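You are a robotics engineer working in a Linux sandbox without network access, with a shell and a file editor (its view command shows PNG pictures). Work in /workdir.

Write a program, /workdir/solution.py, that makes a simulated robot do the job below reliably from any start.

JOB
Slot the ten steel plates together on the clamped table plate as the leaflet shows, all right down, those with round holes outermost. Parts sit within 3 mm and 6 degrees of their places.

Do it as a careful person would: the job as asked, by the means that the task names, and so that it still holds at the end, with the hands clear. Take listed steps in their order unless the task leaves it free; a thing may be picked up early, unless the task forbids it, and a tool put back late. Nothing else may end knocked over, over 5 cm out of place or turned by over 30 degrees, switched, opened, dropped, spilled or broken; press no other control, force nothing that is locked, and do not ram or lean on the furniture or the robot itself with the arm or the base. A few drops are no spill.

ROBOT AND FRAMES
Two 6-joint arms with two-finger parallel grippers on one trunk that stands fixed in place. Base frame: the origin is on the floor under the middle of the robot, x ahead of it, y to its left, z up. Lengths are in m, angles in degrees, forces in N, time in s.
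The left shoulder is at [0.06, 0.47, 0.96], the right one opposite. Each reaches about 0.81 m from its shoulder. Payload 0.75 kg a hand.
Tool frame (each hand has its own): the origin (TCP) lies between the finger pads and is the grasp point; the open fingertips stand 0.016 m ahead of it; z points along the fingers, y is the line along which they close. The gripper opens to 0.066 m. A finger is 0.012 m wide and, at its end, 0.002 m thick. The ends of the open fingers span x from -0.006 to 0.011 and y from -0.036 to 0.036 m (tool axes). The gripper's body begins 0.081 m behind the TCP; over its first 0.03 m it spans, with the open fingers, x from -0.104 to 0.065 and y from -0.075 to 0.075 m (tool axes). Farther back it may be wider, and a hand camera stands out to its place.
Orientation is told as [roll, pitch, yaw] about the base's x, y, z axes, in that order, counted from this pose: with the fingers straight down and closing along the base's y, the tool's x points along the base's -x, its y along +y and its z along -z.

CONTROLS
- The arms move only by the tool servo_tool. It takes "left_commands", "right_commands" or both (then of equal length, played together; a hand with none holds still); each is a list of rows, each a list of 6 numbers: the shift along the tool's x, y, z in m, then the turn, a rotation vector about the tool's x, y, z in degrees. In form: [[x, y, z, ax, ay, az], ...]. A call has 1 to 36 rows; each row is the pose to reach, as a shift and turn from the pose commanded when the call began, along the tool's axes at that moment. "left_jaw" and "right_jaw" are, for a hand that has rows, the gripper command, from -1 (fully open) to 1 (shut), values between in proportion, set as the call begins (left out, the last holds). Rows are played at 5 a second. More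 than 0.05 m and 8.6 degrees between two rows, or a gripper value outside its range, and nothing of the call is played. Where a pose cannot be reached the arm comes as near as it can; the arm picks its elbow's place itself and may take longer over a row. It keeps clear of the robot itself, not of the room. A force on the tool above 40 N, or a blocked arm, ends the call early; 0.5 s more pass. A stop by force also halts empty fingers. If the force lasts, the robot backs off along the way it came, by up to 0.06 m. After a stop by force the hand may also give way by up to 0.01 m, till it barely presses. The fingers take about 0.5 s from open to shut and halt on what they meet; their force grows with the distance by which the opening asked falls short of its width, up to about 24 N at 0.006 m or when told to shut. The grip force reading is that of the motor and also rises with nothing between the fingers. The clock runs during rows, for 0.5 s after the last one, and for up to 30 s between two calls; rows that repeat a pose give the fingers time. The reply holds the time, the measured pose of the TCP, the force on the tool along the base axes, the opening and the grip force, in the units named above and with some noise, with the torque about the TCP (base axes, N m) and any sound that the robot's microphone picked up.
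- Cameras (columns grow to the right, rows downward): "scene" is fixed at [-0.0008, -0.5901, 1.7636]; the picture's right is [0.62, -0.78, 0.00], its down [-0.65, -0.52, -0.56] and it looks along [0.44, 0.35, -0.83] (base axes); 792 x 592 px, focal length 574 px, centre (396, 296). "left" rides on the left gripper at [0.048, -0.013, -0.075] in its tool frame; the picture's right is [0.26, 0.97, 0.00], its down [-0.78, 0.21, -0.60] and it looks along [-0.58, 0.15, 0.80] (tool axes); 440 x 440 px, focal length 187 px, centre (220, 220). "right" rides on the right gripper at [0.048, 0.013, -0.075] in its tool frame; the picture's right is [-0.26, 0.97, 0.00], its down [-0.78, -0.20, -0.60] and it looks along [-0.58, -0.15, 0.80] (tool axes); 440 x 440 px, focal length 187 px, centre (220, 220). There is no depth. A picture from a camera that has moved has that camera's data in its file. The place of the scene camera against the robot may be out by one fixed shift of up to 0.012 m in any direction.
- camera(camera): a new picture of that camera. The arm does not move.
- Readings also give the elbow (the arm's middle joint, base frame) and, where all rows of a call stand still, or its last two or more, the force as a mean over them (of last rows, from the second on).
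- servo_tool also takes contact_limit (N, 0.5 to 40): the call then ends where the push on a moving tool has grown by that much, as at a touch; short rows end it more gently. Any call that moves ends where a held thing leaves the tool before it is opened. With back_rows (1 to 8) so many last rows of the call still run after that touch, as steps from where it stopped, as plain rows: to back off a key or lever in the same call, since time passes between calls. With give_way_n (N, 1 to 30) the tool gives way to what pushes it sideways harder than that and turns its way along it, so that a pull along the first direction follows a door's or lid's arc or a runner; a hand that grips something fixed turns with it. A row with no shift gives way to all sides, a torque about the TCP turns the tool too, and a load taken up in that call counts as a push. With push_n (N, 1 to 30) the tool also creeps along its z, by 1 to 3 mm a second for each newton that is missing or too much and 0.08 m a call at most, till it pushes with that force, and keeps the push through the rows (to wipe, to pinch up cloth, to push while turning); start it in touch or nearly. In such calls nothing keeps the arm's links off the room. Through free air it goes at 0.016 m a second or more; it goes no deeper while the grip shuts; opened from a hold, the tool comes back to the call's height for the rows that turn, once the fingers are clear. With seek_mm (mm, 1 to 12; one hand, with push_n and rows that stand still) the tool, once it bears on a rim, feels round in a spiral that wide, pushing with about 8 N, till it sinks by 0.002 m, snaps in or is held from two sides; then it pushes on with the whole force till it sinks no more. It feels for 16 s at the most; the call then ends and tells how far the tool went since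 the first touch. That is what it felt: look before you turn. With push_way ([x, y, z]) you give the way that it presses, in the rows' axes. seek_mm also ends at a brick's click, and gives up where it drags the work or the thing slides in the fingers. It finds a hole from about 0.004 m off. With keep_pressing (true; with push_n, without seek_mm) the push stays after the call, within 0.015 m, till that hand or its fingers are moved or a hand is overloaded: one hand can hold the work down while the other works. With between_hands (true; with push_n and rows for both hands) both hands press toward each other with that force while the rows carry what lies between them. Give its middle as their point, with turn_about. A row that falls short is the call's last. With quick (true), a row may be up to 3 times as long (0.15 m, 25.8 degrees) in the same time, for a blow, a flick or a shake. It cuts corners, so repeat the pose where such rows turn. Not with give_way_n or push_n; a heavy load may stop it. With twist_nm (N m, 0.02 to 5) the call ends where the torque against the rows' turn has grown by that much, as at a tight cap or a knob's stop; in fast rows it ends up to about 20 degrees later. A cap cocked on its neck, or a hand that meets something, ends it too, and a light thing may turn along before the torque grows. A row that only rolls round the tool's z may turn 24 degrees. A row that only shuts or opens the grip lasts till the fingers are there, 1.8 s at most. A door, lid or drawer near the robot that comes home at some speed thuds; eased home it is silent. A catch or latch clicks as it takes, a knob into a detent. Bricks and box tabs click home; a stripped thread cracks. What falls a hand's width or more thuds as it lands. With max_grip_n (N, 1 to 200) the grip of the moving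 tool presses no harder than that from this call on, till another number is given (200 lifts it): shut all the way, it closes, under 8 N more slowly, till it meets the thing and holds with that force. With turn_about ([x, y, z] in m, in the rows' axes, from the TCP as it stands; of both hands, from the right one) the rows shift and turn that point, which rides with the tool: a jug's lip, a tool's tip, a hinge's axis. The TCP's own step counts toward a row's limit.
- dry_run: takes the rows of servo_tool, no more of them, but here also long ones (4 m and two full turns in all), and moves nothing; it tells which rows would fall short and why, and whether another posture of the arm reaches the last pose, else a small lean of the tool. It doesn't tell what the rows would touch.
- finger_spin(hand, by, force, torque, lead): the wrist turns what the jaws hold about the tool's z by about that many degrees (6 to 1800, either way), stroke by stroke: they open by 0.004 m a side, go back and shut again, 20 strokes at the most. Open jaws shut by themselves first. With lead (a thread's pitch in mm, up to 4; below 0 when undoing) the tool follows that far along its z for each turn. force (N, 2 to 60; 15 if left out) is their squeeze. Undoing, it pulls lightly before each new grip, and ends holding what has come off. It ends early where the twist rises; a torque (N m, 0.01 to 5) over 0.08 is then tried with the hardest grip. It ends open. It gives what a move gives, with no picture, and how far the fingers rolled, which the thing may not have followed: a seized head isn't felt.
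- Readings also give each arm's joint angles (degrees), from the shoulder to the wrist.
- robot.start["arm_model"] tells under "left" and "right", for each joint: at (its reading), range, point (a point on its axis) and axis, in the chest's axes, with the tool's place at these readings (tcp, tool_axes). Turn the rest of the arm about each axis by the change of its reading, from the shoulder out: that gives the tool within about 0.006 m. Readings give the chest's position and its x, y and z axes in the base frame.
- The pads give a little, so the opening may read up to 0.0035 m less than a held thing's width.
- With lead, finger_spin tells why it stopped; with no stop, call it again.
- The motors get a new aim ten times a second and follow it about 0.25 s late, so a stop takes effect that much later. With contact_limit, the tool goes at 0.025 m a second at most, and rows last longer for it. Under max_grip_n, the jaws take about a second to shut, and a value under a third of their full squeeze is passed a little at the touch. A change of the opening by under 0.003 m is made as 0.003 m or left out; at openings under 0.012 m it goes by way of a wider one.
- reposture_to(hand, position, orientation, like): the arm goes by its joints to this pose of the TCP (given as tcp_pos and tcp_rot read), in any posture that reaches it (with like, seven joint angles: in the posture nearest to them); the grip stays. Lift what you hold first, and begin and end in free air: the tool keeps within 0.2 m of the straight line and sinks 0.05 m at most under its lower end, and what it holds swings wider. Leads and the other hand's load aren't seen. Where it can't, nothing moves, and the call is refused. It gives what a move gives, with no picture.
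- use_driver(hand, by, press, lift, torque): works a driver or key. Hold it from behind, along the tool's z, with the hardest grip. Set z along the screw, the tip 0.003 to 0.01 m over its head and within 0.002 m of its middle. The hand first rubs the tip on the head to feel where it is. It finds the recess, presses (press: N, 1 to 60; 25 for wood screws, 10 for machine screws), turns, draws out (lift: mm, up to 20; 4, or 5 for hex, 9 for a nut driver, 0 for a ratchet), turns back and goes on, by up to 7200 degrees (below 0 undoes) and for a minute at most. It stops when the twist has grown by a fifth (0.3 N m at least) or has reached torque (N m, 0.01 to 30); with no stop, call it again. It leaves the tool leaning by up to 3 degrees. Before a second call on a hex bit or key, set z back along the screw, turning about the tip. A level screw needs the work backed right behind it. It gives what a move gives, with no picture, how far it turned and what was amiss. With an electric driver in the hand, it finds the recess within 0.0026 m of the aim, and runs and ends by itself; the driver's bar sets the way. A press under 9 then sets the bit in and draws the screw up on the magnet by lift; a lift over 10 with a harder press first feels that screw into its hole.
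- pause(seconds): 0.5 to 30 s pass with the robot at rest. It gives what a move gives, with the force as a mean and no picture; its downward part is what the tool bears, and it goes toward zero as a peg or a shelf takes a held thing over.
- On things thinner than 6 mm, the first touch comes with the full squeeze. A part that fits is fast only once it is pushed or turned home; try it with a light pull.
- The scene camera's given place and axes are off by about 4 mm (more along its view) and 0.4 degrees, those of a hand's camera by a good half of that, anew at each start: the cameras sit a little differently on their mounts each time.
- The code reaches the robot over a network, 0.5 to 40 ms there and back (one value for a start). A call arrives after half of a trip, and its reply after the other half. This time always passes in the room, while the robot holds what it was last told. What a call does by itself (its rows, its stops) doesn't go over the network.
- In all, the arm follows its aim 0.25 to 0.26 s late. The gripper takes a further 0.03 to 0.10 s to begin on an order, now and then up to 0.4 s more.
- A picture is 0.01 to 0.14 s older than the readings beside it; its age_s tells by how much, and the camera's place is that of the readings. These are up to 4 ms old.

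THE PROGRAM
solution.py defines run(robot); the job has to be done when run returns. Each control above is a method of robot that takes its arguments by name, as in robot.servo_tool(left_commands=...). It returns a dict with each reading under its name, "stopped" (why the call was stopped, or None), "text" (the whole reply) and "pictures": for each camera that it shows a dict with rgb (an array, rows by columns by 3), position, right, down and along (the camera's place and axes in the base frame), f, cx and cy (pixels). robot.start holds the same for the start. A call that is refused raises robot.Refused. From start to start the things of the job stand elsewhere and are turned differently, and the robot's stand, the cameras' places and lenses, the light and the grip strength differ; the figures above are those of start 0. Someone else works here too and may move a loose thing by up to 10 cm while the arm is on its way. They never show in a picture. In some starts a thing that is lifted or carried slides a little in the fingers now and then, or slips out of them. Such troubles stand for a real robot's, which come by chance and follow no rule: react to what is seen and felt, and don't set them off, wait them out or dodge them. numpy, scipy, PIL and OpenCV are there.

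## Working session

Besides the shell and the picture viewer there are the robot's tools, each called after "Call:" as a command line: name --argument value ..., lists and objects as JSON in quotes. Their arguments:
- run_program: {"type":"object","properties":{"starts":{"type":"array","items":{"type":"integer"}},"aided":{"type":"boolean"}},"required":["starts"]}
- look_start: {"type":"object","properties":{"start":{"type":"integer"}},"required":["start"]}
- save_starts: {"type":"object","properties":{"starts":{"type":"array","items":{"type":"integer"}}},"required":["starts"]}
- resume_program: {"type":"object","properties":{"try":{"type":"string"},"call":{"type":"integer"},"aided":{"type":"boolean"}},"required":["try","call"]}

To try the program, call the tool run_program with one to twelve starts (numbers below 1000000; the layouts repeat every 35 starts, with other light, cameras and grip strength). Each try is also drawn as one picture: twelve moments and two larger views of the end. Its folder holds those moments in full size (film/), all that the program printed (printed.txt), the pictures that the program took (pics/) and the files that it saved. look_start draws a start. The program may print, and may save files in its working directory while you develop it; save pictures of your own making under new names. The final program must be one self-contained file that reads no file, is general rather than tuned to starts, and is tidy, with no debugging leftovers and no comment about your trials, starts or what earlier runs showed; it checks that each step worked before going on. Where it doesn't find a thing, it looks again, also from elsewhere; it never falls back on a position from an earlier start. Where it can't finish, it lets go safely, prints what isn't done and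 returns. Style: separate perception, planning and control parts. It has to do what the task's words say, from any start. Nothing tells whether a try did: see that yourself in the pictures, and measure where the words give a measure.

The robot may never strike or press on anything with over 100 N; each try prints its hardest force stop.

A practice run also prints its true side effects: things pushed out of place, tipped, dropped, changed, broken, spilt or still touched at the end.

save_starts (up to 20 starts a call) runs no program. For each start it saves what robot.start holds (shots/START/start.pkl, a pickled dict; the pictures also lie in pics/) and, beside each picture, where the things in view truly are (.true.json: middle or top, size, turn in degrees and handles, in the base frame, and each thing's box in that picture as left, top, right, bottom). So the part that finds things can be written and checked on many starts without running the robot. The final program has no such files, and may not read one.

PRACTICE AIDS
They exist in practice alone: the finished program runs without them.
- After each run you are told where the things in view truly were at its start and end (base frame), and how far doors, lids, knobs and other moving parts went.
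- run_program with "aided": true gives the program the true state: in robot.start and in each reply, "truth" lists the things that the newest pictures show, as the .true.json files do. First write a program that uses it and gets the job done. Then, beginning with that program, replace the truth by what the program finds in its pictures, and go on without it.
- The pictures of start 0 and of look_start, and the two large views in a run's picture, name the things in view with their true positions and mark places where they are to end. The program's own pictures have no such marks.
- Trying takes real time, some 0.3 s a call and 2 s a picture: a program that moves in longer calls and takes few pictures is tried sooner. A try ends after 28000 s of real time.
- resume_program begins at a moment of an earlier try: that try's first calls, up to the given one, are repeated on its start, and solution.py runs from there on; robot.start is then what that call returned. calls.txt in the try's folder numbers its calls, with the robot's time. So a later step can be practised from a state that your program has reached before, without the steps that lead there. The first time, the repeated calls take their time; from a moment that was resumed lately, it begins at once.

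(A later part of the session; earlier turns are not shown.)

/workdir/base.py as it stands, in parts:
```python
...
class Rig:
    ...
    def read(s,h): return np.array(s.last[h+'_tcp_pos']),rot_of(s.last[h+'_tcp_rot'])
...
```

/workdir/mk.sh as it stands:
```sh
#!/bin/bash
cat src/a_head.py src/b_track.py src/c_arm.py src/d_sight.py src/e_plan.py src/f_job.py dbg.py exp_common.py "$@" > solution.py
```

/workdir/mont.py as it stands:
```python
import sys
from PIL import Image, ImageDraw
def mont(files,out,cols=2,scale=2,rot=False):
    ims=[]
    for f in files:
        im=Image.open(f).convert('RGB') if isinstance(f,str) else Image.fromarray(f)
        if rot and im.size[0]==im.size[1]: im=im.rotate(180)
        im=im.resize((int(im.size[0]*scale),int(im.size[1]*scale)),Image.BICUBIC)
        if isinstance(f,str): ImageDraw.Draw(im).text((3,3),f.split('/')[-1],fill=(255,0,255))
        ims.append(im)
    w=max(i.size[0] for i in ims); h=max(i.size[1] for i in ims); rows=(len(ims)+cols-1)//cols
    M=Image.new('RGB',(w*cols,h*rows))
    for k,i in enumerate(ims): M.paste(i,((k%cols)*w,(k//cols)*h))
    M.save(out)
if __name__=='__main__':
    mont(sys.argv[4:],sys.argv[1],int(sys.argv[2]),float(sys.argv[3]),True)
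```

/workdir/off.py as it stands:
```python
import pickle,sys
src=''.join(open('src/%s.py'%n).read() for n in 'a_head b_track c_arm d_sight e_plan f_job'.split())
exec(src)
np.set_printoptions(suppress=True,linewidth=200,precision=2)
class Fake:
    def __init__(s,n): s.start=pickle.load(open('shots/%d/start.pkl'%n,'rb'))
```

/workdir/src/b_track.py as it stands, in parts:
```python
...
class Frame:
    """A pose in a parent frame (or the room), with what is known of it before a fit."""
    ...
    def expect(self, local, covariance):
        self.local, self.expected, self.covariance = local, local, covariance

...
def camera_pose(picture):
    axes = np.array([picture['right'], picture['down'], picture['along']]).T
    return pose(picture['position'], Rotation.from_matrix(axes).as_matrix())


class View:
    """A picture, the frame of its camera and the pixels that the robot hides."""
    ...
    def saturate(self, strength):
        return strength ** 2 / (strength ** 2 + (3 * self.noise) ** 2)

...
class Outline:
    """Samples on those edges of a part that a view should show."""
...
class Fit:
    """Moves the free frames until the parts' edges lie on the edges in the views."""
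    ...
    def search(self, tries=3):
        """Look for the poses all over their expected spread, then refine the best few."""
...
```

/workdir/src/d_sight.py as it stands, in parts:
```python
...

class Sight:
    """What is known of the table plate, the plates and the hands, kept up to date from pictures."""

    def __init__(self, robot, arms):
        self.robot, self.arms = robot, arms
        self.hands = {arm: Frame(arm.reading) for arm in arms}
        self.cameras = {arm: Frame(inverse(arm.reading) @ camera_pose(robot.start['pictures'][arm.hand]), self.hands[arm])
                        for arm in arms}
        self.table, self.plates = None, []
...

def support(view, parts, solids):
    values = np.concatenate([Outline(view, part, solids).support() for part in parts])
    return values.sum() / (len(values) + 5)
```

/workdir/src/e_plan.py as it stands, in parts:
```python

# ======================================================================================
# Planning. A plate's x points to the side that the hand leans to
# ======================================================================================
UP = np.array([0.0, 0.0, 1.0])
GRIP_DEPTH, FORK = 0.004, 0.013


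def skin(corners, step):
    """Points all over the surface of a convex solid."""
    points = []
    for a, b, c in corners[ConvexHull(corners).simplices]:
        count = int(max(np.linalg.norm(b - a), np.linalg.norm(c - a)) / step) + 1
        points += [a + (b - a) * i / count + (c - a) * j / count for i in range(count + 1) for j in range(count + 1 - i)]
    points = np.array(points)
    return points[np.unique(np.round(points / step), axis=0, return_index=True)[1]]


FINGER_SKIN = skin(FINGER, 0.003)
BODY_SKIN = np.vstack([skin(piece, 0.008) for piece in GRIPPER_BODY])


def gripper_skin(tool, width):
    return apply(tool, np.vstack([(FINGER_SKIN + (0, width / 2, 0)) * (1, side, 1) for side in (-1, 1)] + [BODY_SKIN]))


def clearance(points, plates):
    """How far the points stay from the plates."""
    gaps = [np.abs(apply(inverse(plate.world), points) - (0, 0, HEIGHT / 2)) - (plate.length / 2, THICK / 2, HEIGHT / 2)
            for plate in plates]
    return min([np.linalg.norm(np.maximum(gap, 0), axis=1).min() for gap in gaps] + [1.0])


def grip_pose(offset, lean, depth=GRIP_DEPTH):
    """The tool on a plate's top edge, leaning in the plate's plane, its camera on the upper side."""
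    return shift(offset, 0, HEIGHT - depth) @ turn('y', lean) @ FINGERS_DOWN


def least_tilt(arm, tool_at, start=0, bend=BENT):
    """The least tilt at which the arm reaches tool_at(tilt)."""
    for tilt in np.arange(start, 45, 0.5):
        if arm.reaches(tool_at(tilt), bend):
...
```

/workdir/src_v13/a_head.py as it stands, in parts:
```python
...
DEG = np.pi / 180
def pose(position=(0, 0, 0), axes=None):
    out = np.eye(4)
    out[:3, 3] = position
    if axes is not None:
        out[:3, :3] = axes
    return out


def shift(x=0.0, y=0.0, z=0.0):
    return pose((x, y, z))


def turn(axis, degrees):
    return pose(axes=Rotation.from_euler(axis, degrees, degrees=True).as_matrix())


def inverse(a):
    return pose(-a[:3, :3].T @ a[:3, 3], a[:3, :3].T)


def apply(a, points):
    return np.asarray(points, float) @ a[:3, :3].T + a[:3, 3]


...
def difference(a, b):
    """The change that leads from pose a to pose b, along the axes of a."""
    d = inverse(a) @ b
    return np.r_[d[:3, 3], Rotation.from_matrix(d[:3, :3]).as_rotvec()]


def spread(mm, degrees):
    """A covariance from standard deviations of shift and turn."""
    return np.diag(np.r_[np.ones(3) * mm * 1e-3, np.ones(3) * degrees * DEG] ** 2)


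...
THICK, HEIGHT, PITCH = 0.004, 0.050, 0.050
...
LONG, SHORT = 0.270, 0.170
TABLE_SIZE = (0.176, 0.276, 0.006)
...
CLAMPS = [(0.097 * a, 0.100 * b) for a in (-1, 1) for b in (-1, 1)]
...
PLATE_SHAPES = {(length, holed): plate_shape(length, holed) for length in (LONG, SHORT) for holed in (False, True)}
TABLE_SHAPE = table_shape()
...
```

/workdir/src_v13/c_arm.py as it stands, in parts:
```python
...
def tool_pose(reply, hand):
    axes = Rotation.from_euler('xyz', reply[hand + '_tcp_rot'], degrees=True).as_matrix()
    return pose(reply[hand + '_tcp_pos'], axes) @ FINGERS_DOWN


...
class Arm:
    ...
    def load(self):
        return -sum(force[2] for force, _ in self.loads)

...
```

View /workdir/v/a.png

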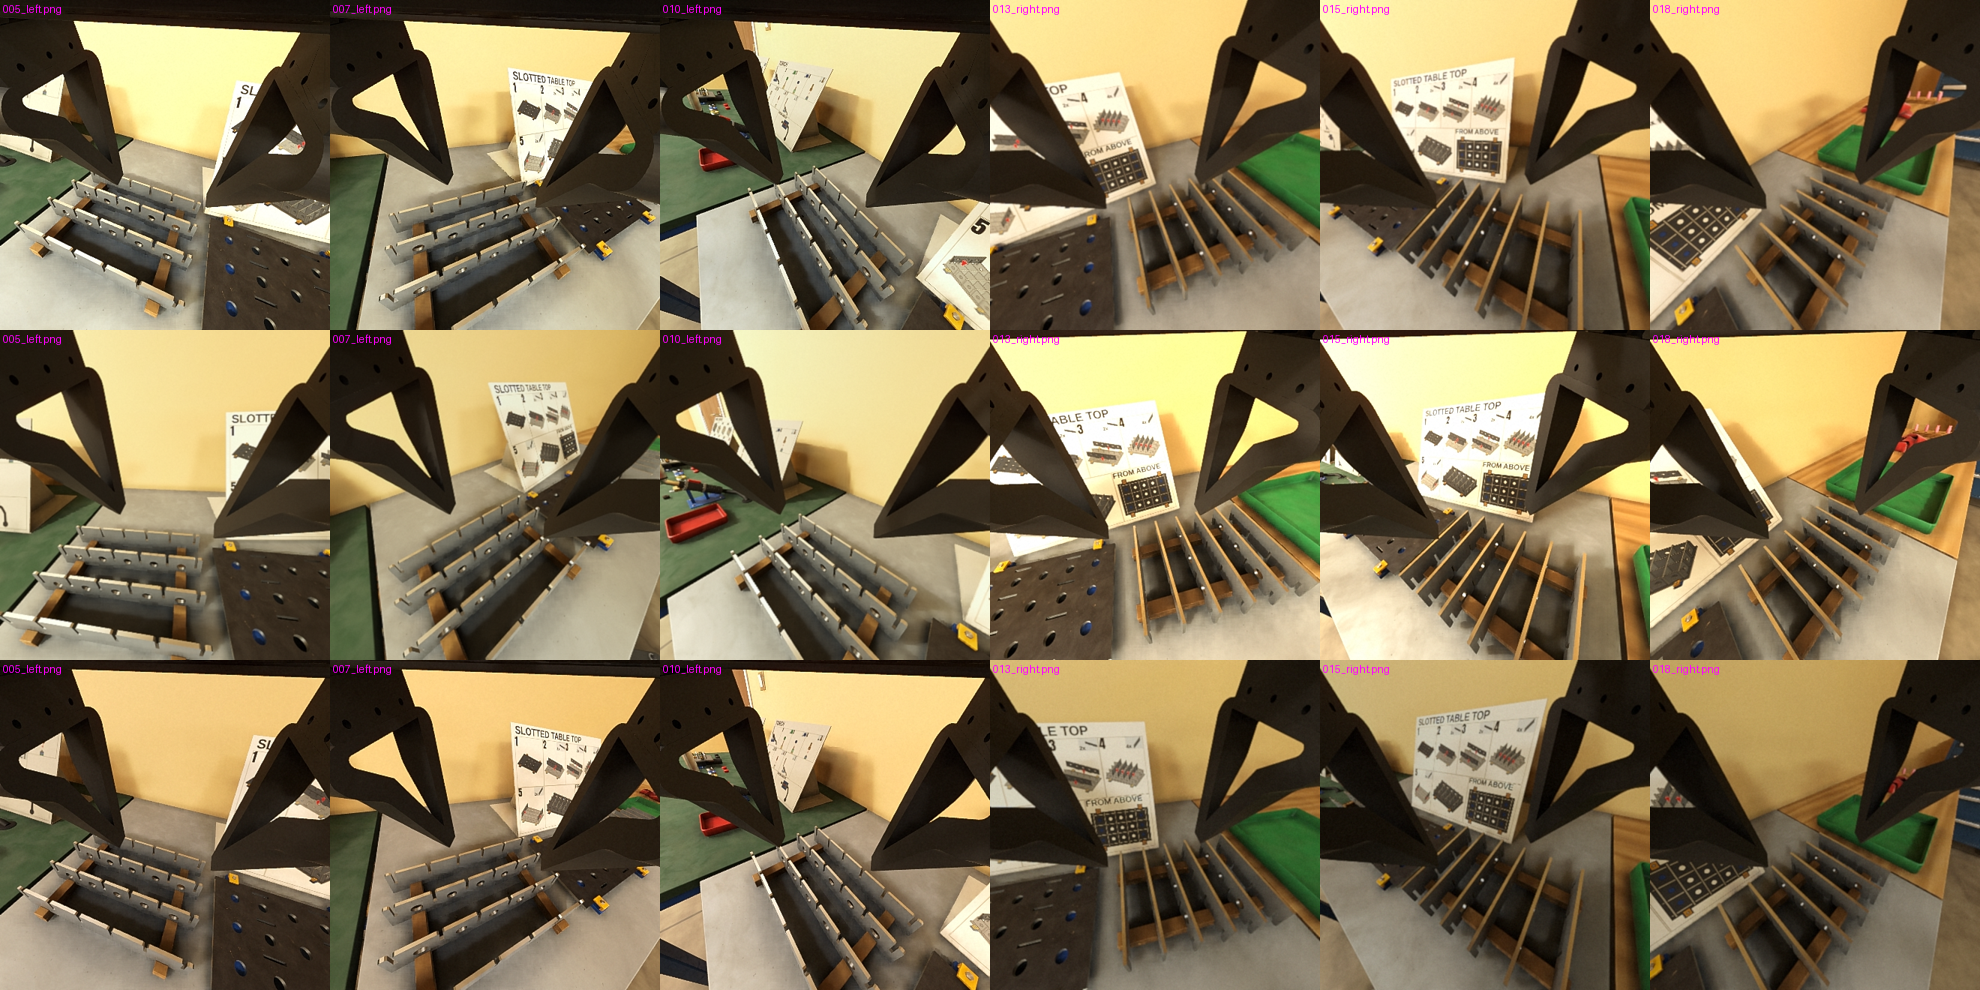

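```bash
cd /workdir; cat > t7.py <<'E'
exec(open('off.py').read())
for s in (8,25,67):
    start,calls=pickle.load(open('runs/021_start%d/replay.pkl'%s,'rb'))
    cam={h:inverse(tool_pose(start,h))@camera_pose(start['pictures'][h]) for h in('left','right')}
    for n,kw,r in calls:
        if n=='reposture_to':
            h=kw['hand']; last=r; print(s,h[0],r['time_s'],'goal',np.array(kw['position']),np.array(kw['orientation']).round(),'got',r[h+'_tcp_pos'],r[h+'_tcp_rot'],np.array(r[h+'_joint angles']).round())
        elif kw['camera']!='scene':
            h=kw['camera']; p=r['pictures'][h]; print('      pic',difference(tool_pose(last,h)@cam[h],camera_pose(p))*np.r_[[1000]*3,[57.3]*3],p.get('age_s'),p['f'])
E
python3 t7.py | head -32
```

```text
8 l 1.4 goal [0.4 0.3 1. ] [  0.   0. -30.] got [0.4004, 0.2972, 0.9871] [0.0, 2.1, -29.9] [27.  7.  0. 95. -0. 80. -3.]
8 r 2.9 goal [ 0.4 -0.3  1. ] [ 0.  0. 30.] got [0.4006, -0.2986, 0.9872] [0.1, 2.3, 29.8] [27.  7.  0. 95.  0. 80. -3.]
8 l 4.1 goal [0.53 0.23 0.97] [  0. -20.   0.] got [0.5239, 0.2284, 0.9597] [0.8, -18.3, -0.1] [ 31.  24.   0.  78. -11.  63.  35.]
      pic [ 0.34  0.35  0.27 -0.06 -0.05  0.02] 0.026 186.9
8 l 5.8 goal [0.54 0.34 0.97] [  0. -20. -45.] got [0.5432, 0.3408, 0.9462] [-1.2, -17.6, -44.5] [ 11.  21.   0.  85.  12.  60. -39.]
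      pic [ 0.21  0.18  0.19 -0.05 -0.01  0.  ] 0.042 186.9
8 l 7.9 goal [0.54 0.26 0.97] [  0. -20.  35.] got [0.536, 0.2578, 0.9603] [0.8, -19.3, 34.8] [ 31.  29.   0.  70. -18.  75.  70.]
      pic [ 0.12  0.1  -0.25 -0.01  0.02  0.03] 0.032 186.9
8 l 9.6 goal [0.4 0.3 1. ] [  0.   0. -30.] got [0.403, 0.2982, 0.9867] [0.0, 1.8, -29.8] [27.  7.  0. 95. -0. 80. -3.]
8 r 10.8 goal [ 0.53 -0.21  0.97] [  0. -20.   0.] got [0.5251, -0.2194, 0.9598] [-0.8, -18.5, 0.6] [ 32.  25.   0.  76. -11.  64.  35.]
      pic [ 0.31  0.03  0.17 -0.06 -0.03  0.06] 0.048 186.9
8 r 12.4 goal [ 0.54 -0.33  0.97] [ -0. -20.  45.] got [0.5424, -0.3303, 0.9455] [1.3, -17.4, 44.7] [ 12.  21.   0.  84.  12.  61. -38.]
      pic [-0.08  0.25  0.13 -0.03 -0.02 -0.  ] 0.03 186.9
8 r 14.6 goal [ 0.54 -0.25  0.97] [  0. -20. -35.] got [0.5357, -0.2473, 0.9601] [-0.8, -19.2, -34.4] [ 32.  30.   0.  68. -18.  76.  70.]
      pic [ 0.24  0.26  0.23 -0.05 -0.02 -0.  ] 0.044 186.9
8 r 16.2 goal [ 0.4 -0.3  1. ] [ 0.  0. 30.] got [0.4023, -0.2982, 0.9865] [-0.1, 1.7, 29.7] [27.  7.  0. 95. -0. 79. -3.]
25 l 1.4 goal [0.4 0.3 1. ] [  0.   0. -30.] got [0.4002, 0.2988, 0.9863] [0.0, 2.3, -29.8] [27.  7.  0. 95. -0. 80. -3.]
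25 r 3.6 goal [ 0.4 -0.3  1. ] [ 0.  0. 30.] got [0.398, -0.3026, 0.9951] [0.0, 0.7, 29.9] [26.  5.  0. 96. -0. 79. -4.]
25 l 4.8 goal [0.53 0.23 0.97] [  0. -20.   0.] got [0.525, 0.2282, 0.9603] [0.7, -18.6, -0.3] [ 31.  24.   0.  78. -11.  63.  35.]
      pic [ 0.22 -0.3   0.16 -0.03  0.01 -0.04] 0.04 186.9
25 l 6.5 goal [0.54 0.34 0.97] [  0. -20. -45.] got [0.5435, 0.3402, 0.9461] [-1.6, -17.7, -44.4] [ 11.  21.   0.  85.  13.  61. -39.]
      pic [ 0.54 -0.35  0.18 -0.05 -0.07 -0.06] 0.037 186.9
25 l 8.7 goal [0.54 0.26 0.97] [  0. -20.  35.] got [0.5359, 0.2572, 0.9607] [0.9, -19.4, 34.5] [ 31.  29.   0.  70. -19.  75.  69.]
      pic [ 0.54 -0.46  0.39 -0.1  -0.05  0.04] 0.042 186.9
25 l 10.3 goal [0.4 0.3 1. ] [  0.   0. -30.] got [0.4016, 0.2983, 0.9862] [0.1, 2.0, -29.9] [27.  7.  0. 95. -0. 80. -3.]
25 r 11.5 goal [ 0.53 -0.21  0.97] [  0. -20.   0.] got [0.5251, -0.2183, 0.9593] [-0.8, -18.6, 0.2] [ 32.  25.   0.  76. -12.  64.  36.]
      pic [-0.24  0.01  0.21 -0.09  0.02  0.02] 0.049 186.9
25 r 13.2 goal [ 0.54 -0.33  0.97] [ -0. -20.  45.] got [0.5437, -0.3308, 0.947] [1.3, -17.7, 44.6] [ 12.  21.   0.  84.  12.  61. -38.]
      pic [-0.08 -0.04 -0.02 -0.1   0.05  0.02] 0.025 186.9
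25 r 15.3 goal [ 0.54 -0.25  0.97] [  0. -20. -35.] got [0.5354, -0.2476, 0.9595] [-0.9, -19.1, -34.4] [ 32.  30.   0.  68. -18.  75.  70.]
      pic [-0.26 -0.01  0.13 -0.11  0.02 -0.01] 0.053 186.9
25 r 17.0 goal [ 0.4 -0.3  1. ] [ 0.  0. 30.] got [0.4023, -0.2985, 0.9878] [-0.2, 1.7, 29.7] [27.  7.  0. 95. -0. 80. -3.]
```

```bash
cd /workdir; python3 - <<'E'
s=open('src/d_sight.py').read()
head='''

# ======================================================================================
# Perception: finding the parts, and keeping track of them and of the hands
# ======================================================================================
SEEN = 0.36


class Plate(Frame):
    def __init__(self, local, length):
        super().__init__(local, shape=PLATE_SHAPES[length, False])
        self.length, self.holed, self.seat = length, False, None

    def set_holed(self, holed):
        self.holed, self.shape = holed, PLATE_SHAPES[self.length, holed]

    def attach(self, parent):
        world = self.world
        self.parent, self.local = parent, inverse(parent.world) @ world if parent else world

    def overlaps(self, other):
        along, across, _ = np.abs(apply(inverse(other.world) @ self.world, [(0, 0, HEIGHT)])[0])
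        return across < 0.015 and along < (self.length + other.length) / 2 - 0.01


def support(view, parts, solids):
    """How well a view shows the parts' edges, from 0 to 1."""
    values = np.concatenate([Outline(view, part, solids).support() for part in parts])
    return values.sum() / (len(values) + 5)


def sweep(view, image, centre, span, cell, step, response):
    """Draw an image onto a level plane, turned step by step, and list the peaks of a response: (value, pose)."""
    camera, size = view.frame.world, int(span / cell)
    lens = np.array([[view.focal, 0, view.centre[0]], [0, view.focal, view.centre[1]], [0, 0, 1]])
    rays = np.dstack([*np.meshgrid(*map(np.arange, view.size)), np.ones_like(image)]) @ (camera[:3, :3] @ np.linalg.inv(lens)).T
    usable = (view.hidden == 0) & (rays[..., 2] < -0.35 * np.linalg.norm(rays, axis=2))
    layers, peaks = np.dstack([image, usable]).astype(np.float32), []
    for yaw in np.arange(0, 180, step):
        plane = pose(centre) @ turn('z', yaw) @ shift(-span / 2, -span / 2)
        warp = lens @ (inverse(camera) @ plane)[:3, [0, 1, 3]] * (cell, cell, 1)
        level = cv2.warpPerspective(layers, warp, (size, size), flags=cv2.WARP_INVERSE_MAP | cv2.INTER_LINEAR)
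        values = response(level[..., 0], level[..., 1] > 0.99)
        tops = np.argwhere((values == cv2.dilate(values, np.ones((9, 31)))) & (values > 0.1))
        peaks += [(values[row, column], plane @ shift(column * cell, row * cell)) for row, column in tops]
    return sorted(peaks, key=lambda peak: -peak[0])


def box_mean(image, cell, width, height):
    return cv2.blur(image.astype(np.float32), (int(width / cell) | 1, int(height / cell) | 1))


def table_candidates(view):
    """Places at which an evenly dark rectangle of the table plate's size stands out."""
    cell, (width, height, _) = 0.004, TABLE_SIZE

    def response(grey, usable):
        inside, square = (box_mean(layer, cell, width - 0.01, height - 0.01) for layer in (grey, grey ** 2))
        along_x, along_y = box_mean(grey, cell, width, 0.012), box_mean(grey, cell, 0.012, height)
        sides = [np.roll(strip, int(way * (size / 2 + 0.012) / cell), axis)
                 for strip, size, axis in ((along_x, height, 0), (along_y, width, 1)) for way in (-1, 1)]
        contrast = np.mean(sides, 0) - 0.5 * np.std(sides, 0) - inside - np.sqrt(np.maximum(square - inside ** 2, 0))
        return contrast * (box_mean(usable, cell, width + 0.03, height + 0.03) > 0.9)

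    grey = np.log(view.image.mean(2)) * 2
    return [place for level in (0.66, 0.72, 0.78, 0.84)
            for _, place in sweep(view, grey, (0.55, 0, level), 1.1, cell, 5, response)[:2]]


def plate_candidates(view, level):
    """Plates whose top edges would be the thin warm or bright lines in a view."""
    cell, found = 0.002, []
    ahead = view.frame.world[:3, 3] + 0.15 * view.frame.world[:3, 2]
    for length in (LONG, SHORT):
        def response(warmth, usable):
            ridge = np.maximum(warmth - np.maximum(np.roll(warmth, 3, 0), np.roll(warmth, -3, 0)), 0)
            ridge = cv2.dilate(view.saturate(ridge / 4) * cv2.erode(usable.astype(np.uint8), np.ones((7, 1))), np.ones((2, 1)))
            end, reach = box_mean(ridge, cell, 0.024, cell), int((length / 2 + 0.018) / cell)
            return box_mean(ridge, cell, length, cell) - 0.4 * (np.roll(end, reach, 1) + np.roll(end, -reach, 1))

        peaks = sweep(view, 2 * view.image[..., 0] - view.image[..., 2], (*ahead[:2], level + HEIGHT), 0.8, cell, 1.5, response)
        found += [(value * length ** 0.5, Plate(place @ shift(z=-HEIGHT), length)) for value, place in peaks if value > 0.35]
    distinct = []
    for _, plate in sorted(found, key=lambda entry: -entry[0]):
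        if not any(plate.overlaps(other) for other in distinct):
            distinct.append(plate)
    return distinct[:14]


'''
body=s[s.index('class Sight:'):s.index('def support(')].rstrip()+'\n'
open('src/d_sight.py','w').write(head+body)
E
cat > t8.py <<'E'
exec(open('off.py').read())
import time,glob
items=[('s%d'%s,pickle.load(open('shots/%d/start.pkl'%s,'rb'))['pictures']['scene']) for s in range(0,37)]
for d in sorted(glob.glob('runs/021_*')):
    start,calls=pickle.load(open(d+'/replay.pkl','rb'))
    p=[r for n,kw,r in calls if n=='camera'][0]['pictures']['scene']; p['rgb']=cv2.imdecode(p['rgb'],1); items.append((d[9:],p))
for name,p in items:
    t0=time.time(); v=View(p,Frame(camera_pose(p))); C=table_candidates(v); res=[]
    for c in C:
        t=Frame(c,shape=TABLE_SHAPE); t.expect(c,spread(np.array([15,15,25]),np.array([0.3,0.3,2.5])))
        Fit([v],[t],[t],[t]).search(); res.append((support(v,[t],[t]),t.local))
    res.sort(key=lambda r:-r[0]); T=res[0][1]
    print(name,np.array([r[0] for r in res]),(T[:3,3]-(0.58,0.005,0.754))*1000,'%.1f'%((np.arctan2(T[1,0],T[0,0])/DEG+90)%180-90),'%.1fs'%(time.time()-t0))
E
python3 t8.py
```

```text
s0 [0.62 0.59 0.26 0.25 0.22 0.13 0.13 0.12] [ 2.69 -7.37 -2.76] -0.1 2.7s
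s1 [0.23 0.23 0.21 0.17 0.16 0.15 0.15 0.15] [-535.89 -475.61  127.32] -89.7 2.5s
s2 [0.59 0.59 0.59 0.58 0.58 0.18 0.15 0.08] [ 2.28 -2.87 -6.34] -0.0 3.0s
s3 [0.66 0.66 0.66 0.65 0.65 0.65 0.06 0.05] [ -3.31  -1.11 -16.2 ] -0.1 3.1s
s4 [0.16 0.16 0.15 0.15 0.15 0.11 0.09 0.09] [202.69 468.63 100.41] 55.5 2.5s
s5 [0.58 0.58 0.58 0.16 0.15 0.12 0.11 0.05] [ 2.83 -1.03 -6.38] 0.2 3.0s
s6 [0.22 0.17 0.16 0.15 0.15 0.13 0.11 0.11] [-489.12  536.76   51.51] -1.3 2.5s
s7 [0.62 0.12 0.09 0.07 0.07 0.06 0.06 0.06] [ 1.71 -5.86 -7.01] -0.3 2.8s
s8 [0.17 0.15 0.14 0.12 0.11 0.11 0.08 0.07] [247.49 570.58 -21.96] -71.4 2.4s
s9 [0.6  0.6  0.6  0.6  0.2  0.16 0.05 0.05] [-1.59  1.36 -1.46] 0.2 2.9s
s10 [0.64 0.64 0.63 0.21 0.17 0.16 0.07 0.04] [  3.32   2.62 -15.3 ] -0.1 2.8s
s11 [0.58 0.58 0.58 0.58 0.57 0.57 0.14 0.12] [ -2.67  -7.51 -14.07] 0.2 3.1s
s12 [0.63 0.63 0.63 0.63 0.63 0.63 0.15 0.14] [  5.47  -1.32 -11.14] 0.1 3.0s
s13 [0.54 0.53 0.53 0.53 0.53 0.15 0.14 0.05] [-9.14  1.16 -1.9 ] 0.0 3.1s
s14 [0.67 0.67 0.66 0.66 0.66 0.09 0.07 0.07] [-0.85  3.48 -9.53] -0.2 2.8s
s15 [0.6  0.6  0.6  0.6  0.18 0.18 0.17 0.05] [-8.89  4.22 -8.13] -0.0 3.0s
s16 [0.59 0.58 0.18 0.17 0.16 0.13 0.12 0.12] [-3.71  0.86  2.04] 0.1 2.5s
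s17 [0.28 0.24 0.15 0.13 0.13 0.12 0.1  0.09] [-479.86  597.8   -43.13] -0.9 2.4s
s18 [0.56 0.56 0.28 0.13 0.12 0.03 0.03 0.02] [ 4.64 -2.88 -9.28] -0.1 2.9s
s19 [0.16 0.14 0.13 0.12 0.11 0.1  0.09 0.09] [-40.94 717.07  77.21] 49.9 2.5s
s20 [0.66 0.66 0.66 0.65 0.07 0.07 0.05 0.04] [-1.11 -2.69 -4.8 ] -0.2 2.8s
s21 [0.61 0.61 0.19 0.13 0.12 0.05 0.04 0.04] [ 2.34 -4.3  -2.38] -0.2 2.7s
s22 [0.56 0.56 0.56 0.56 0.56 0.56 0.14 0.12] [ -6.86  -0.33 -12.62] 0.1 3.0s
s23 [0.6  0.6  0.6  0.6  0.16 0.16 0.05 0.04] [ 2.55  5.19 -2.05] 0.1 3.0s
s24 [0.2  0.17 0.17 0.13 0.13 0.13 0.12 0.1 ] [272.65 603.15   4.8 ] -0.1 2.8s
s25 [0.25 0.23 0.22 0.19 0.18 0.16 0.15 0.14] [159.53 434.91  84.29] -0.9 2.1s
s26 [0.6  0.6  0.59 0.59 0.55 0.55 0.11 0.11] [ 12.21 -11.52 -12.02] -0.1 2.4s
s27 [0.09 0.08 0.07 0.07 0.07 0.07 0.06 0.05] [204.22 573.61  86.84] 5.2 2.6s
s28 [0.2  0.19 0.19 0.18 0.17 0.13 0.12 0.11] [-506.44  581.05  -13.64] 88.7 2.3s
s29 [0.63 0.63 0.62 0.62 0.62 0.62 0.12 0.12] [-3.98  1.99  8.78] -0.1 3.0s
s30 [0.12 0.1  0.1  0.08 0.07 0.07 0.06 0.05] [-25.67 751.31  90.49] 46.7 2.6s
s31 [0.55 0.54 0.54 0.1  0.1  0.08 0.06 0.05] [-6.62  0.08 -8.96] -0.2 2.7s
s32 [0.15 0.14 0.1  0.09 0.08 0.07 0.06 0.06] [189.91 502.15 105.07] 60.4 2.6s
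s33 [0.6  0.6  0.6  0.6  0.14 0.13 0.12 0.08] [-7.33 -5.97 -8.31] 0.1 2.9s
s34 [0.52 0.52 0.52 0.52 0.52 0.52 0.19 0.19] [-5.3  -1.08 -7.18] 0.0 2.9s
s35 [0.64 0.63 0.19 0.12 0.07 0.05 0.04 0.04] [ 6.03  1.1  -8.36] -0.3 2.8s
s36 [0.54 0.54 0.54 0.54 0.53 0.12 0.09 0.03] [ 5.81  1.55 -4.93] -0.0 2.9s
start0 [0.23 0.22 0.18 0.17 0.16 0.15 0.13 0.1 ] [185.57 509.28  35.02] -89.0 2.3s
start1 [0.22 0.2  0.2  0.2  0.19 0.17 0.16 0.16] [-534.26 -495.74  109.85] -89.4 2.4s
start14 [0.67 0.67 0.67 0.67 0.67 0.1  0.08 0.08] [ -0.63   3.55 -10.11] -0.2 2.8s
start16 [0.58 0.2  0.19 0.18 0.16 0.14 0.13 0.13] [-3.74  0.82  2.15] 0.0 2.4s
start19 [0.19 0.16 0.16 0.14 0.11 0.11 0.11 0.1 ] [ 16.63 758.29  74.9 ] 39.2 2.4s
start25 [0.24 0.22 0.22 0.21 0.19 0.18 0.13 0.1 ] [217.81 478.46  36.51] 59.5 2.2s
start26 [0.17 0.14 0.14 0.12 0.12 0.12 0.11 0.1 ] [-535.82 -483.14  106.59] 89.8 2.4s
start28 [0.25 0.23 0.21 0.2  0.17 0.13 0.12 0.12] [-492.03  557.12   43.35] -0.1 2.4s
start31 [0.58 0.58 0.58 0.12 0.1  0.06 0.06 0.05] [-6.91  0.38 -7.73] -0.1 2.6s
start67 [0.57 0.57 0.57 0.57 0.57 0.57 0.22 0.13] [-1.95  3.68 -6.75] 0.2 2.9s
start68 [0.62 0.61 0.61 0.61 0.61 0.61 0.24 0.15] [-1.29  5.23  6.46] 0.3 2.9s
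start8 [0.25 0.24 0.22 0.21 0.21 0.15 0.15 0.14] [-570.22  520.58   35.71] -89.6 2.3s
```

```bash
cd /workdir; python3 - <<'E'
s=open('src/d_sight.py').read()
a=s.index('def table_candidates'); b=s.index('def plate_candidates')
s=s[:a]+'''def table_candidates(view):
    """Places at which yellow spots lie like the table plate's clamps."""
    cell = 0.004

    def response(yellow, usable):
        spots = view.saturate(np.maximum(box_mean(yellow, cell, 0.02, 0.02) - box_mean(yellow, cell, 0.05, 0.05), 0) / 3)
        spots = cv2.dilate(spots * (box_mean(usable, cell, 0.05, 0.05) > 0.99), np.ones((3, 3)))
        clamps = np.sort([np.roll(spots, (-round(y / cell), -round(x / cell)), (0, 1)) for x, y in CLAMPS], axis=0)
        return clamps[:3].mean(0) - 2 * np.maximum(box_mean(yellow, cell, 0.14, 0.14), 0)

    yellow = view.image[..., :2].mean(2) - view.image[..., 2]
    peaks = [peak for level in np.arange(0.6, 0.95, 0.04) for peak in sweep(view, yellow, (0.55, 0, level), 1.1, cell, 3, response)]
    distinct = []
    for _, place in sorted(peaks, key=lambda peak: -peak[0]):
        if all(np.linalg.norm(difference(place, other) * (1, 1, 1, 0, 0, 0.1)) > 0.06 for other in distinct):
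            distinct.append(place)
    return distinct[:6]


'''+s[b:]
open('src/d_sight.py','w').write(s)
E
sed -i 's/res.sort(key=lambda r:-r\[0\]); T=res\[0\]\[1\]/T=max(res,key=lambda r:r[0])[1] if res else np.eye(4)/' t8.py; python3 t8.py
```

```text
Still running in the background as job /tmp/bash_jobs.1000/ab6a9c6b28e9 (pid 5161).
```

```bash
cd /workdir; cat /tmp/bash_jobs.1000/ab6a9c6b28e9/rc 2>/dev/null; cat /tmp/bash_jobs.1000/ab6a9c6b28e9/stdout; cat /tmp/bash_jobs.1000/ab6a9c6b28e9/stderr; ps aux | grep t8.py | head -3
```

```text
agent     5292  0.0  0.0   4320  2656 ?        S    01:14   0:00 grep t8.py
```

```bash
cd /workdir; kill -- -$(cat /tmp/bash_jobs.1000/ab6a9c6b28e9/pid); python3 - <<'E'
s=open('src/d_sight.py').read()
s=s.replace("""        tops = np.argwhere((values == cv2.dilate(values, np.ones((9, 31)))) & (values > 0.1))
        peaks += [(values[row, column], plane @ shift(column * cell, row * cell)) for row, column in tops]
    return sorted(peaks, key=lambda peak: -peak[0])
""","""        tops = np.argwhere((values == cv2.dilate(values, np.ones((9, 31)))) & (values > 0.1))
        tops = tops[np.argsort(-values[tuple(tops.T)])[:20]]
        peaks += [(values[row, column], plane @ shift(column * cell, row * cell)) for row, column in tops]
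    return peaks


def best_distinct(peaks, alike, count):
    distinct = []
    for _, thing in sorted(peaks, key=lambda peak: -peak[0]):
        if len(distinct) < count and not any(alike(thing, other) for other in distinct):
            distinct.append(thing)
    return distinct
""")
s=s.replace("""    distinct = []
    for _, place in sorted(peaks, key=lambda peak: -peak[0]):
        if all(np.linalg.norm(difference(place, other) * (1, 1, 1, 0, 0, 0.1)) > 0.06 for other in distinct):
            distinct.append(place)
    return distinct[:6]
""","""    return best_distinct(peaks, lambda a, b: np.linalg.norm(difference(a, b) * (1, 1, 1, 0, 0, 0.1)) < 0.06, 6)
""")
s=s.replace("""    distinct = []
    for _, plate in sorted(found, key=lambda entry: -entry[0]):
        if not any(plate.overlaps(other) for other in distinct):
            distinct.append(plate)
    return distinct[:14]
""","""    return best_distinct(found, Plate.overlaps, 14)
""")
open('src/d_sight.py','w').write(s)
E
OMP_NUM_THREADS=1 timeout 500 python3 -u t8.py
```

```text
s0 [0.61 0.29 0.61 0.62 0.31 0.61] [ 1.76 -8.39 -1.14] -0.1 5.0s
s1 [0.61 0.61 0.35 0.61 0.29 0.55] [ 6.74 -8.44 -6.46] 0.4 5.2s
s2 [0.59 0.32 0.59 0.59 0.59 0.58] [ 2.24 -2.87 -6.22] -0.0 5.5s
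s3 [0.65 0.66 0.39 0.67 0.66 0.66] [ -3.    -1.29 -17.21] -0.1 5.4s
s4 [0.07 0.04 0.09 0.23 0.14 0.08] [-78.34 412.41 -79.5 ] -0.4 5.1s
s5 [0.58 0.3  0.58 0.58 0.57 0.58] [ 2.72 -1.04 -6.11] 0.2 5.3s
s6 [0.64 0.64 0.31 0.63 0.64 0.32] [ 4.57  2.5  -6.87] 0.1 5.2s
s7 [0.62 0.62 0.33 0.61 0.61 0.62] [ 1.55 -5.92 -6.66] -0.3 5.4s
s8 [0.65 0.65 0.3  0.63 0.64 0.33] [ -0.19  -2.61 -11.8 ] -0.1 5.3s
s9 [0.29 0.6  0.31 0.61 0.15 0.6 ] [-1.52  1.37 -1.66] 0.2 5.5s
s10 [0.64 0.64 0.64 0.35 0.64 0.64] [  3.38   2.61 -15.55] -0.1 5.3s
s11 [0.58 0.28 0.58 0.58 0.58 0.57] [ -2.54  -7.58 -14.53] 0.2 5.5s
s12 [0.63 0.28 0.63 0.62 0.63 0.63] [  5.62  -1.33 -11.69] 0.1 5.6s
s13 [0.53 0.54 0.26 0.53 0.53 0.54] [-9.33  1.25 -1.25] 0.1 5.7s
s14 [0.66 0.39 0.66 0.67 0.67 0.67] [ -0.02   3.81 -11.95] -0.2 5.0s
s15 [0.61 0.33 0.6  0.6  0.6  0.29] [-8.64  4.25 -8.85] -0.0 5.0s
s16 [0.61 0.3  0.6  0.6  0.59 0.6 ] [-0.25  3.99 -7.23] 0.1 5.0s
s17 [0.61 0.62 0.34 0.62 0.61 0.62] [10.44 -3.09 -7.74] -0.5 5.2s
s18 [0.56 0.24 0.56 0.56 0.56 0.56] [  5.18  -3.12 -11.04] -0.1 5.8s
s19 [0.07 0.06 0.09 0.11 0.13 0.25] [ 57.19 466.74 -52.58] 0.2 5.0s
s20 [0.66 0.33 0.66 0.66 0.66 0.66] [-0.92 -2.71 -5.51] -0.2 5.5s
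s21 [0.61 0.61 0.3  0.6  0.61 0.32] [ 2.79 -4.36 -3.86] -0.2 5.3s
s22 [0.56 0.56 0.32 0.56 0.56 0.56] [ -7.03  -0.25 -12.16] 0.1 5.5s
s23 [0.15 0.06 0.14 0.34 0.21 0.61] [ 2.9   4.94 -3.25] 0.1 5.3s
s24 [0.65 0.65 0.29 0.64 0.65 0.64] [ 4.38 -8.39 -3.11] -0.3 5.0s
s25 [0.59 0.58 0.52 0.19 0.52 0.55] [  3.37   7.19 -28.82] 0.1 4.4s
s26 [0.6  0.57 0.6  0.25 0.52 0.32] [ 12.84 -12.57 -13.44] -0.2 4.5s
s27 [0.61 0.33 0.61 0.6  0.61 0.6 ] [-5.4   2.59 -9.4 ] 0.2 5.2s
s28 [0.68 0.33 0.68 0.67 0.68 0.68] [-2.46  8.04 -9.45] -0.1 5.2s
s29 [0.63 0.29 0.63 0.62 0.63 0.3 ] [-4.01  1.99  8.81] -0.1 5.6s
s30 [0.51 0.5  0.27 0.5  0.5  0.5 ] [ 4.25 -1.25 -0.2 ] -0.1 5.5s
s31 [0.54 0.54 0.55 0.27 0.54 0.54] [ -5.8   -0.27 -11.15] -0.2 5.3s
s32 [0.62 0.31 0.62 0.63 0.63 0.29] [-13.94  -3.99 -17.26] 0.5 5.6s
s33 [0.6  0.29 0.6  0.6  0.6  0.6 ] [-7.39 -5.94 -8.1 ] 0.1 5.6s
s34 [0.52 0.28 0.52 0.52 0.52 0.52] [-5.2  -1.11 -7.5 ] 0.0 5.7s
s35 [0.63 0.64 0.35 0.63 0.64 0.64] [ 6.37  1.07 -9.39] -0.3 5.7s
s36 [0.54 0.54 0.26 0.54 0.54 0.54] [ 6.18  1.48 -5.99] -0.0 5.3s
start0 [0.17 0.22 0.31 0.19 0.27 0.28] [-126.28  249.09   60.49] -0.1 5.0s
start1 [0.34 0.32 0.23 0.17 0.13 0.15] [  70.36  242.21 -110.79] 0.6 4.8s
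start14 [0.68 0.66 0.39 0.67 0.67 0.67] [ -0.65   3.54 -10.06] -0.2 5.1s
start16 [0.61 0.27 0.59 0.61 0.58 0.32] [-0.12  4.28 -7.72] 0.1 5.0s
start19 [0.17 0.19 0.25 0.14 0.25 0.19] [-63.84 294.81  62.21] -89.8 4.9s
start25 [0.32 0.29 0.25 0.3  0.29 0.28] [  5.66  10.56 -32.82] 0.0 4.8s
start26 [0.33 0.32 0.2  0.34 0.3  0.2 ] [10.43 -8.17 -7.18] -0.3 5.1s
start28 [0.12 0.12 0.21 0.04 0.11 0.11] [412.42 343.17  29.46] -1.8 4.9s
start31 [0.58 0.58 0.59 0.26 0.58 0.58] [ -5.78  -0.31 -10.98] -0.2 5.1s
start67 [0.57 0.57 0.31 0.57 0.57 0.57] [-2.03  3.69 -6.54] 0.2 5.2s
start68 [0.61 0.3  0.61 0.61 0.29 0.61] [-1.15  5.2   5.99] 0.3 5.2s
start8 [0.13 0.12 0.19 0.13 0.07 0.18] [ 112.54 -197.5    -8.6 ] -60.4 5.0s
```

```bash
cd /workdir; python3 mont.py v/a.png 3 0.7 shots/4/pics/000_scene.png shots/19/pics/000_scene.png shots/23/pics/000_scene.png runs/021_start0/pics/003_scene.png runs/021_start26/pics/003_scene.png runs/021_start8/pics/003_scene.png
```

```text
(no output)
```

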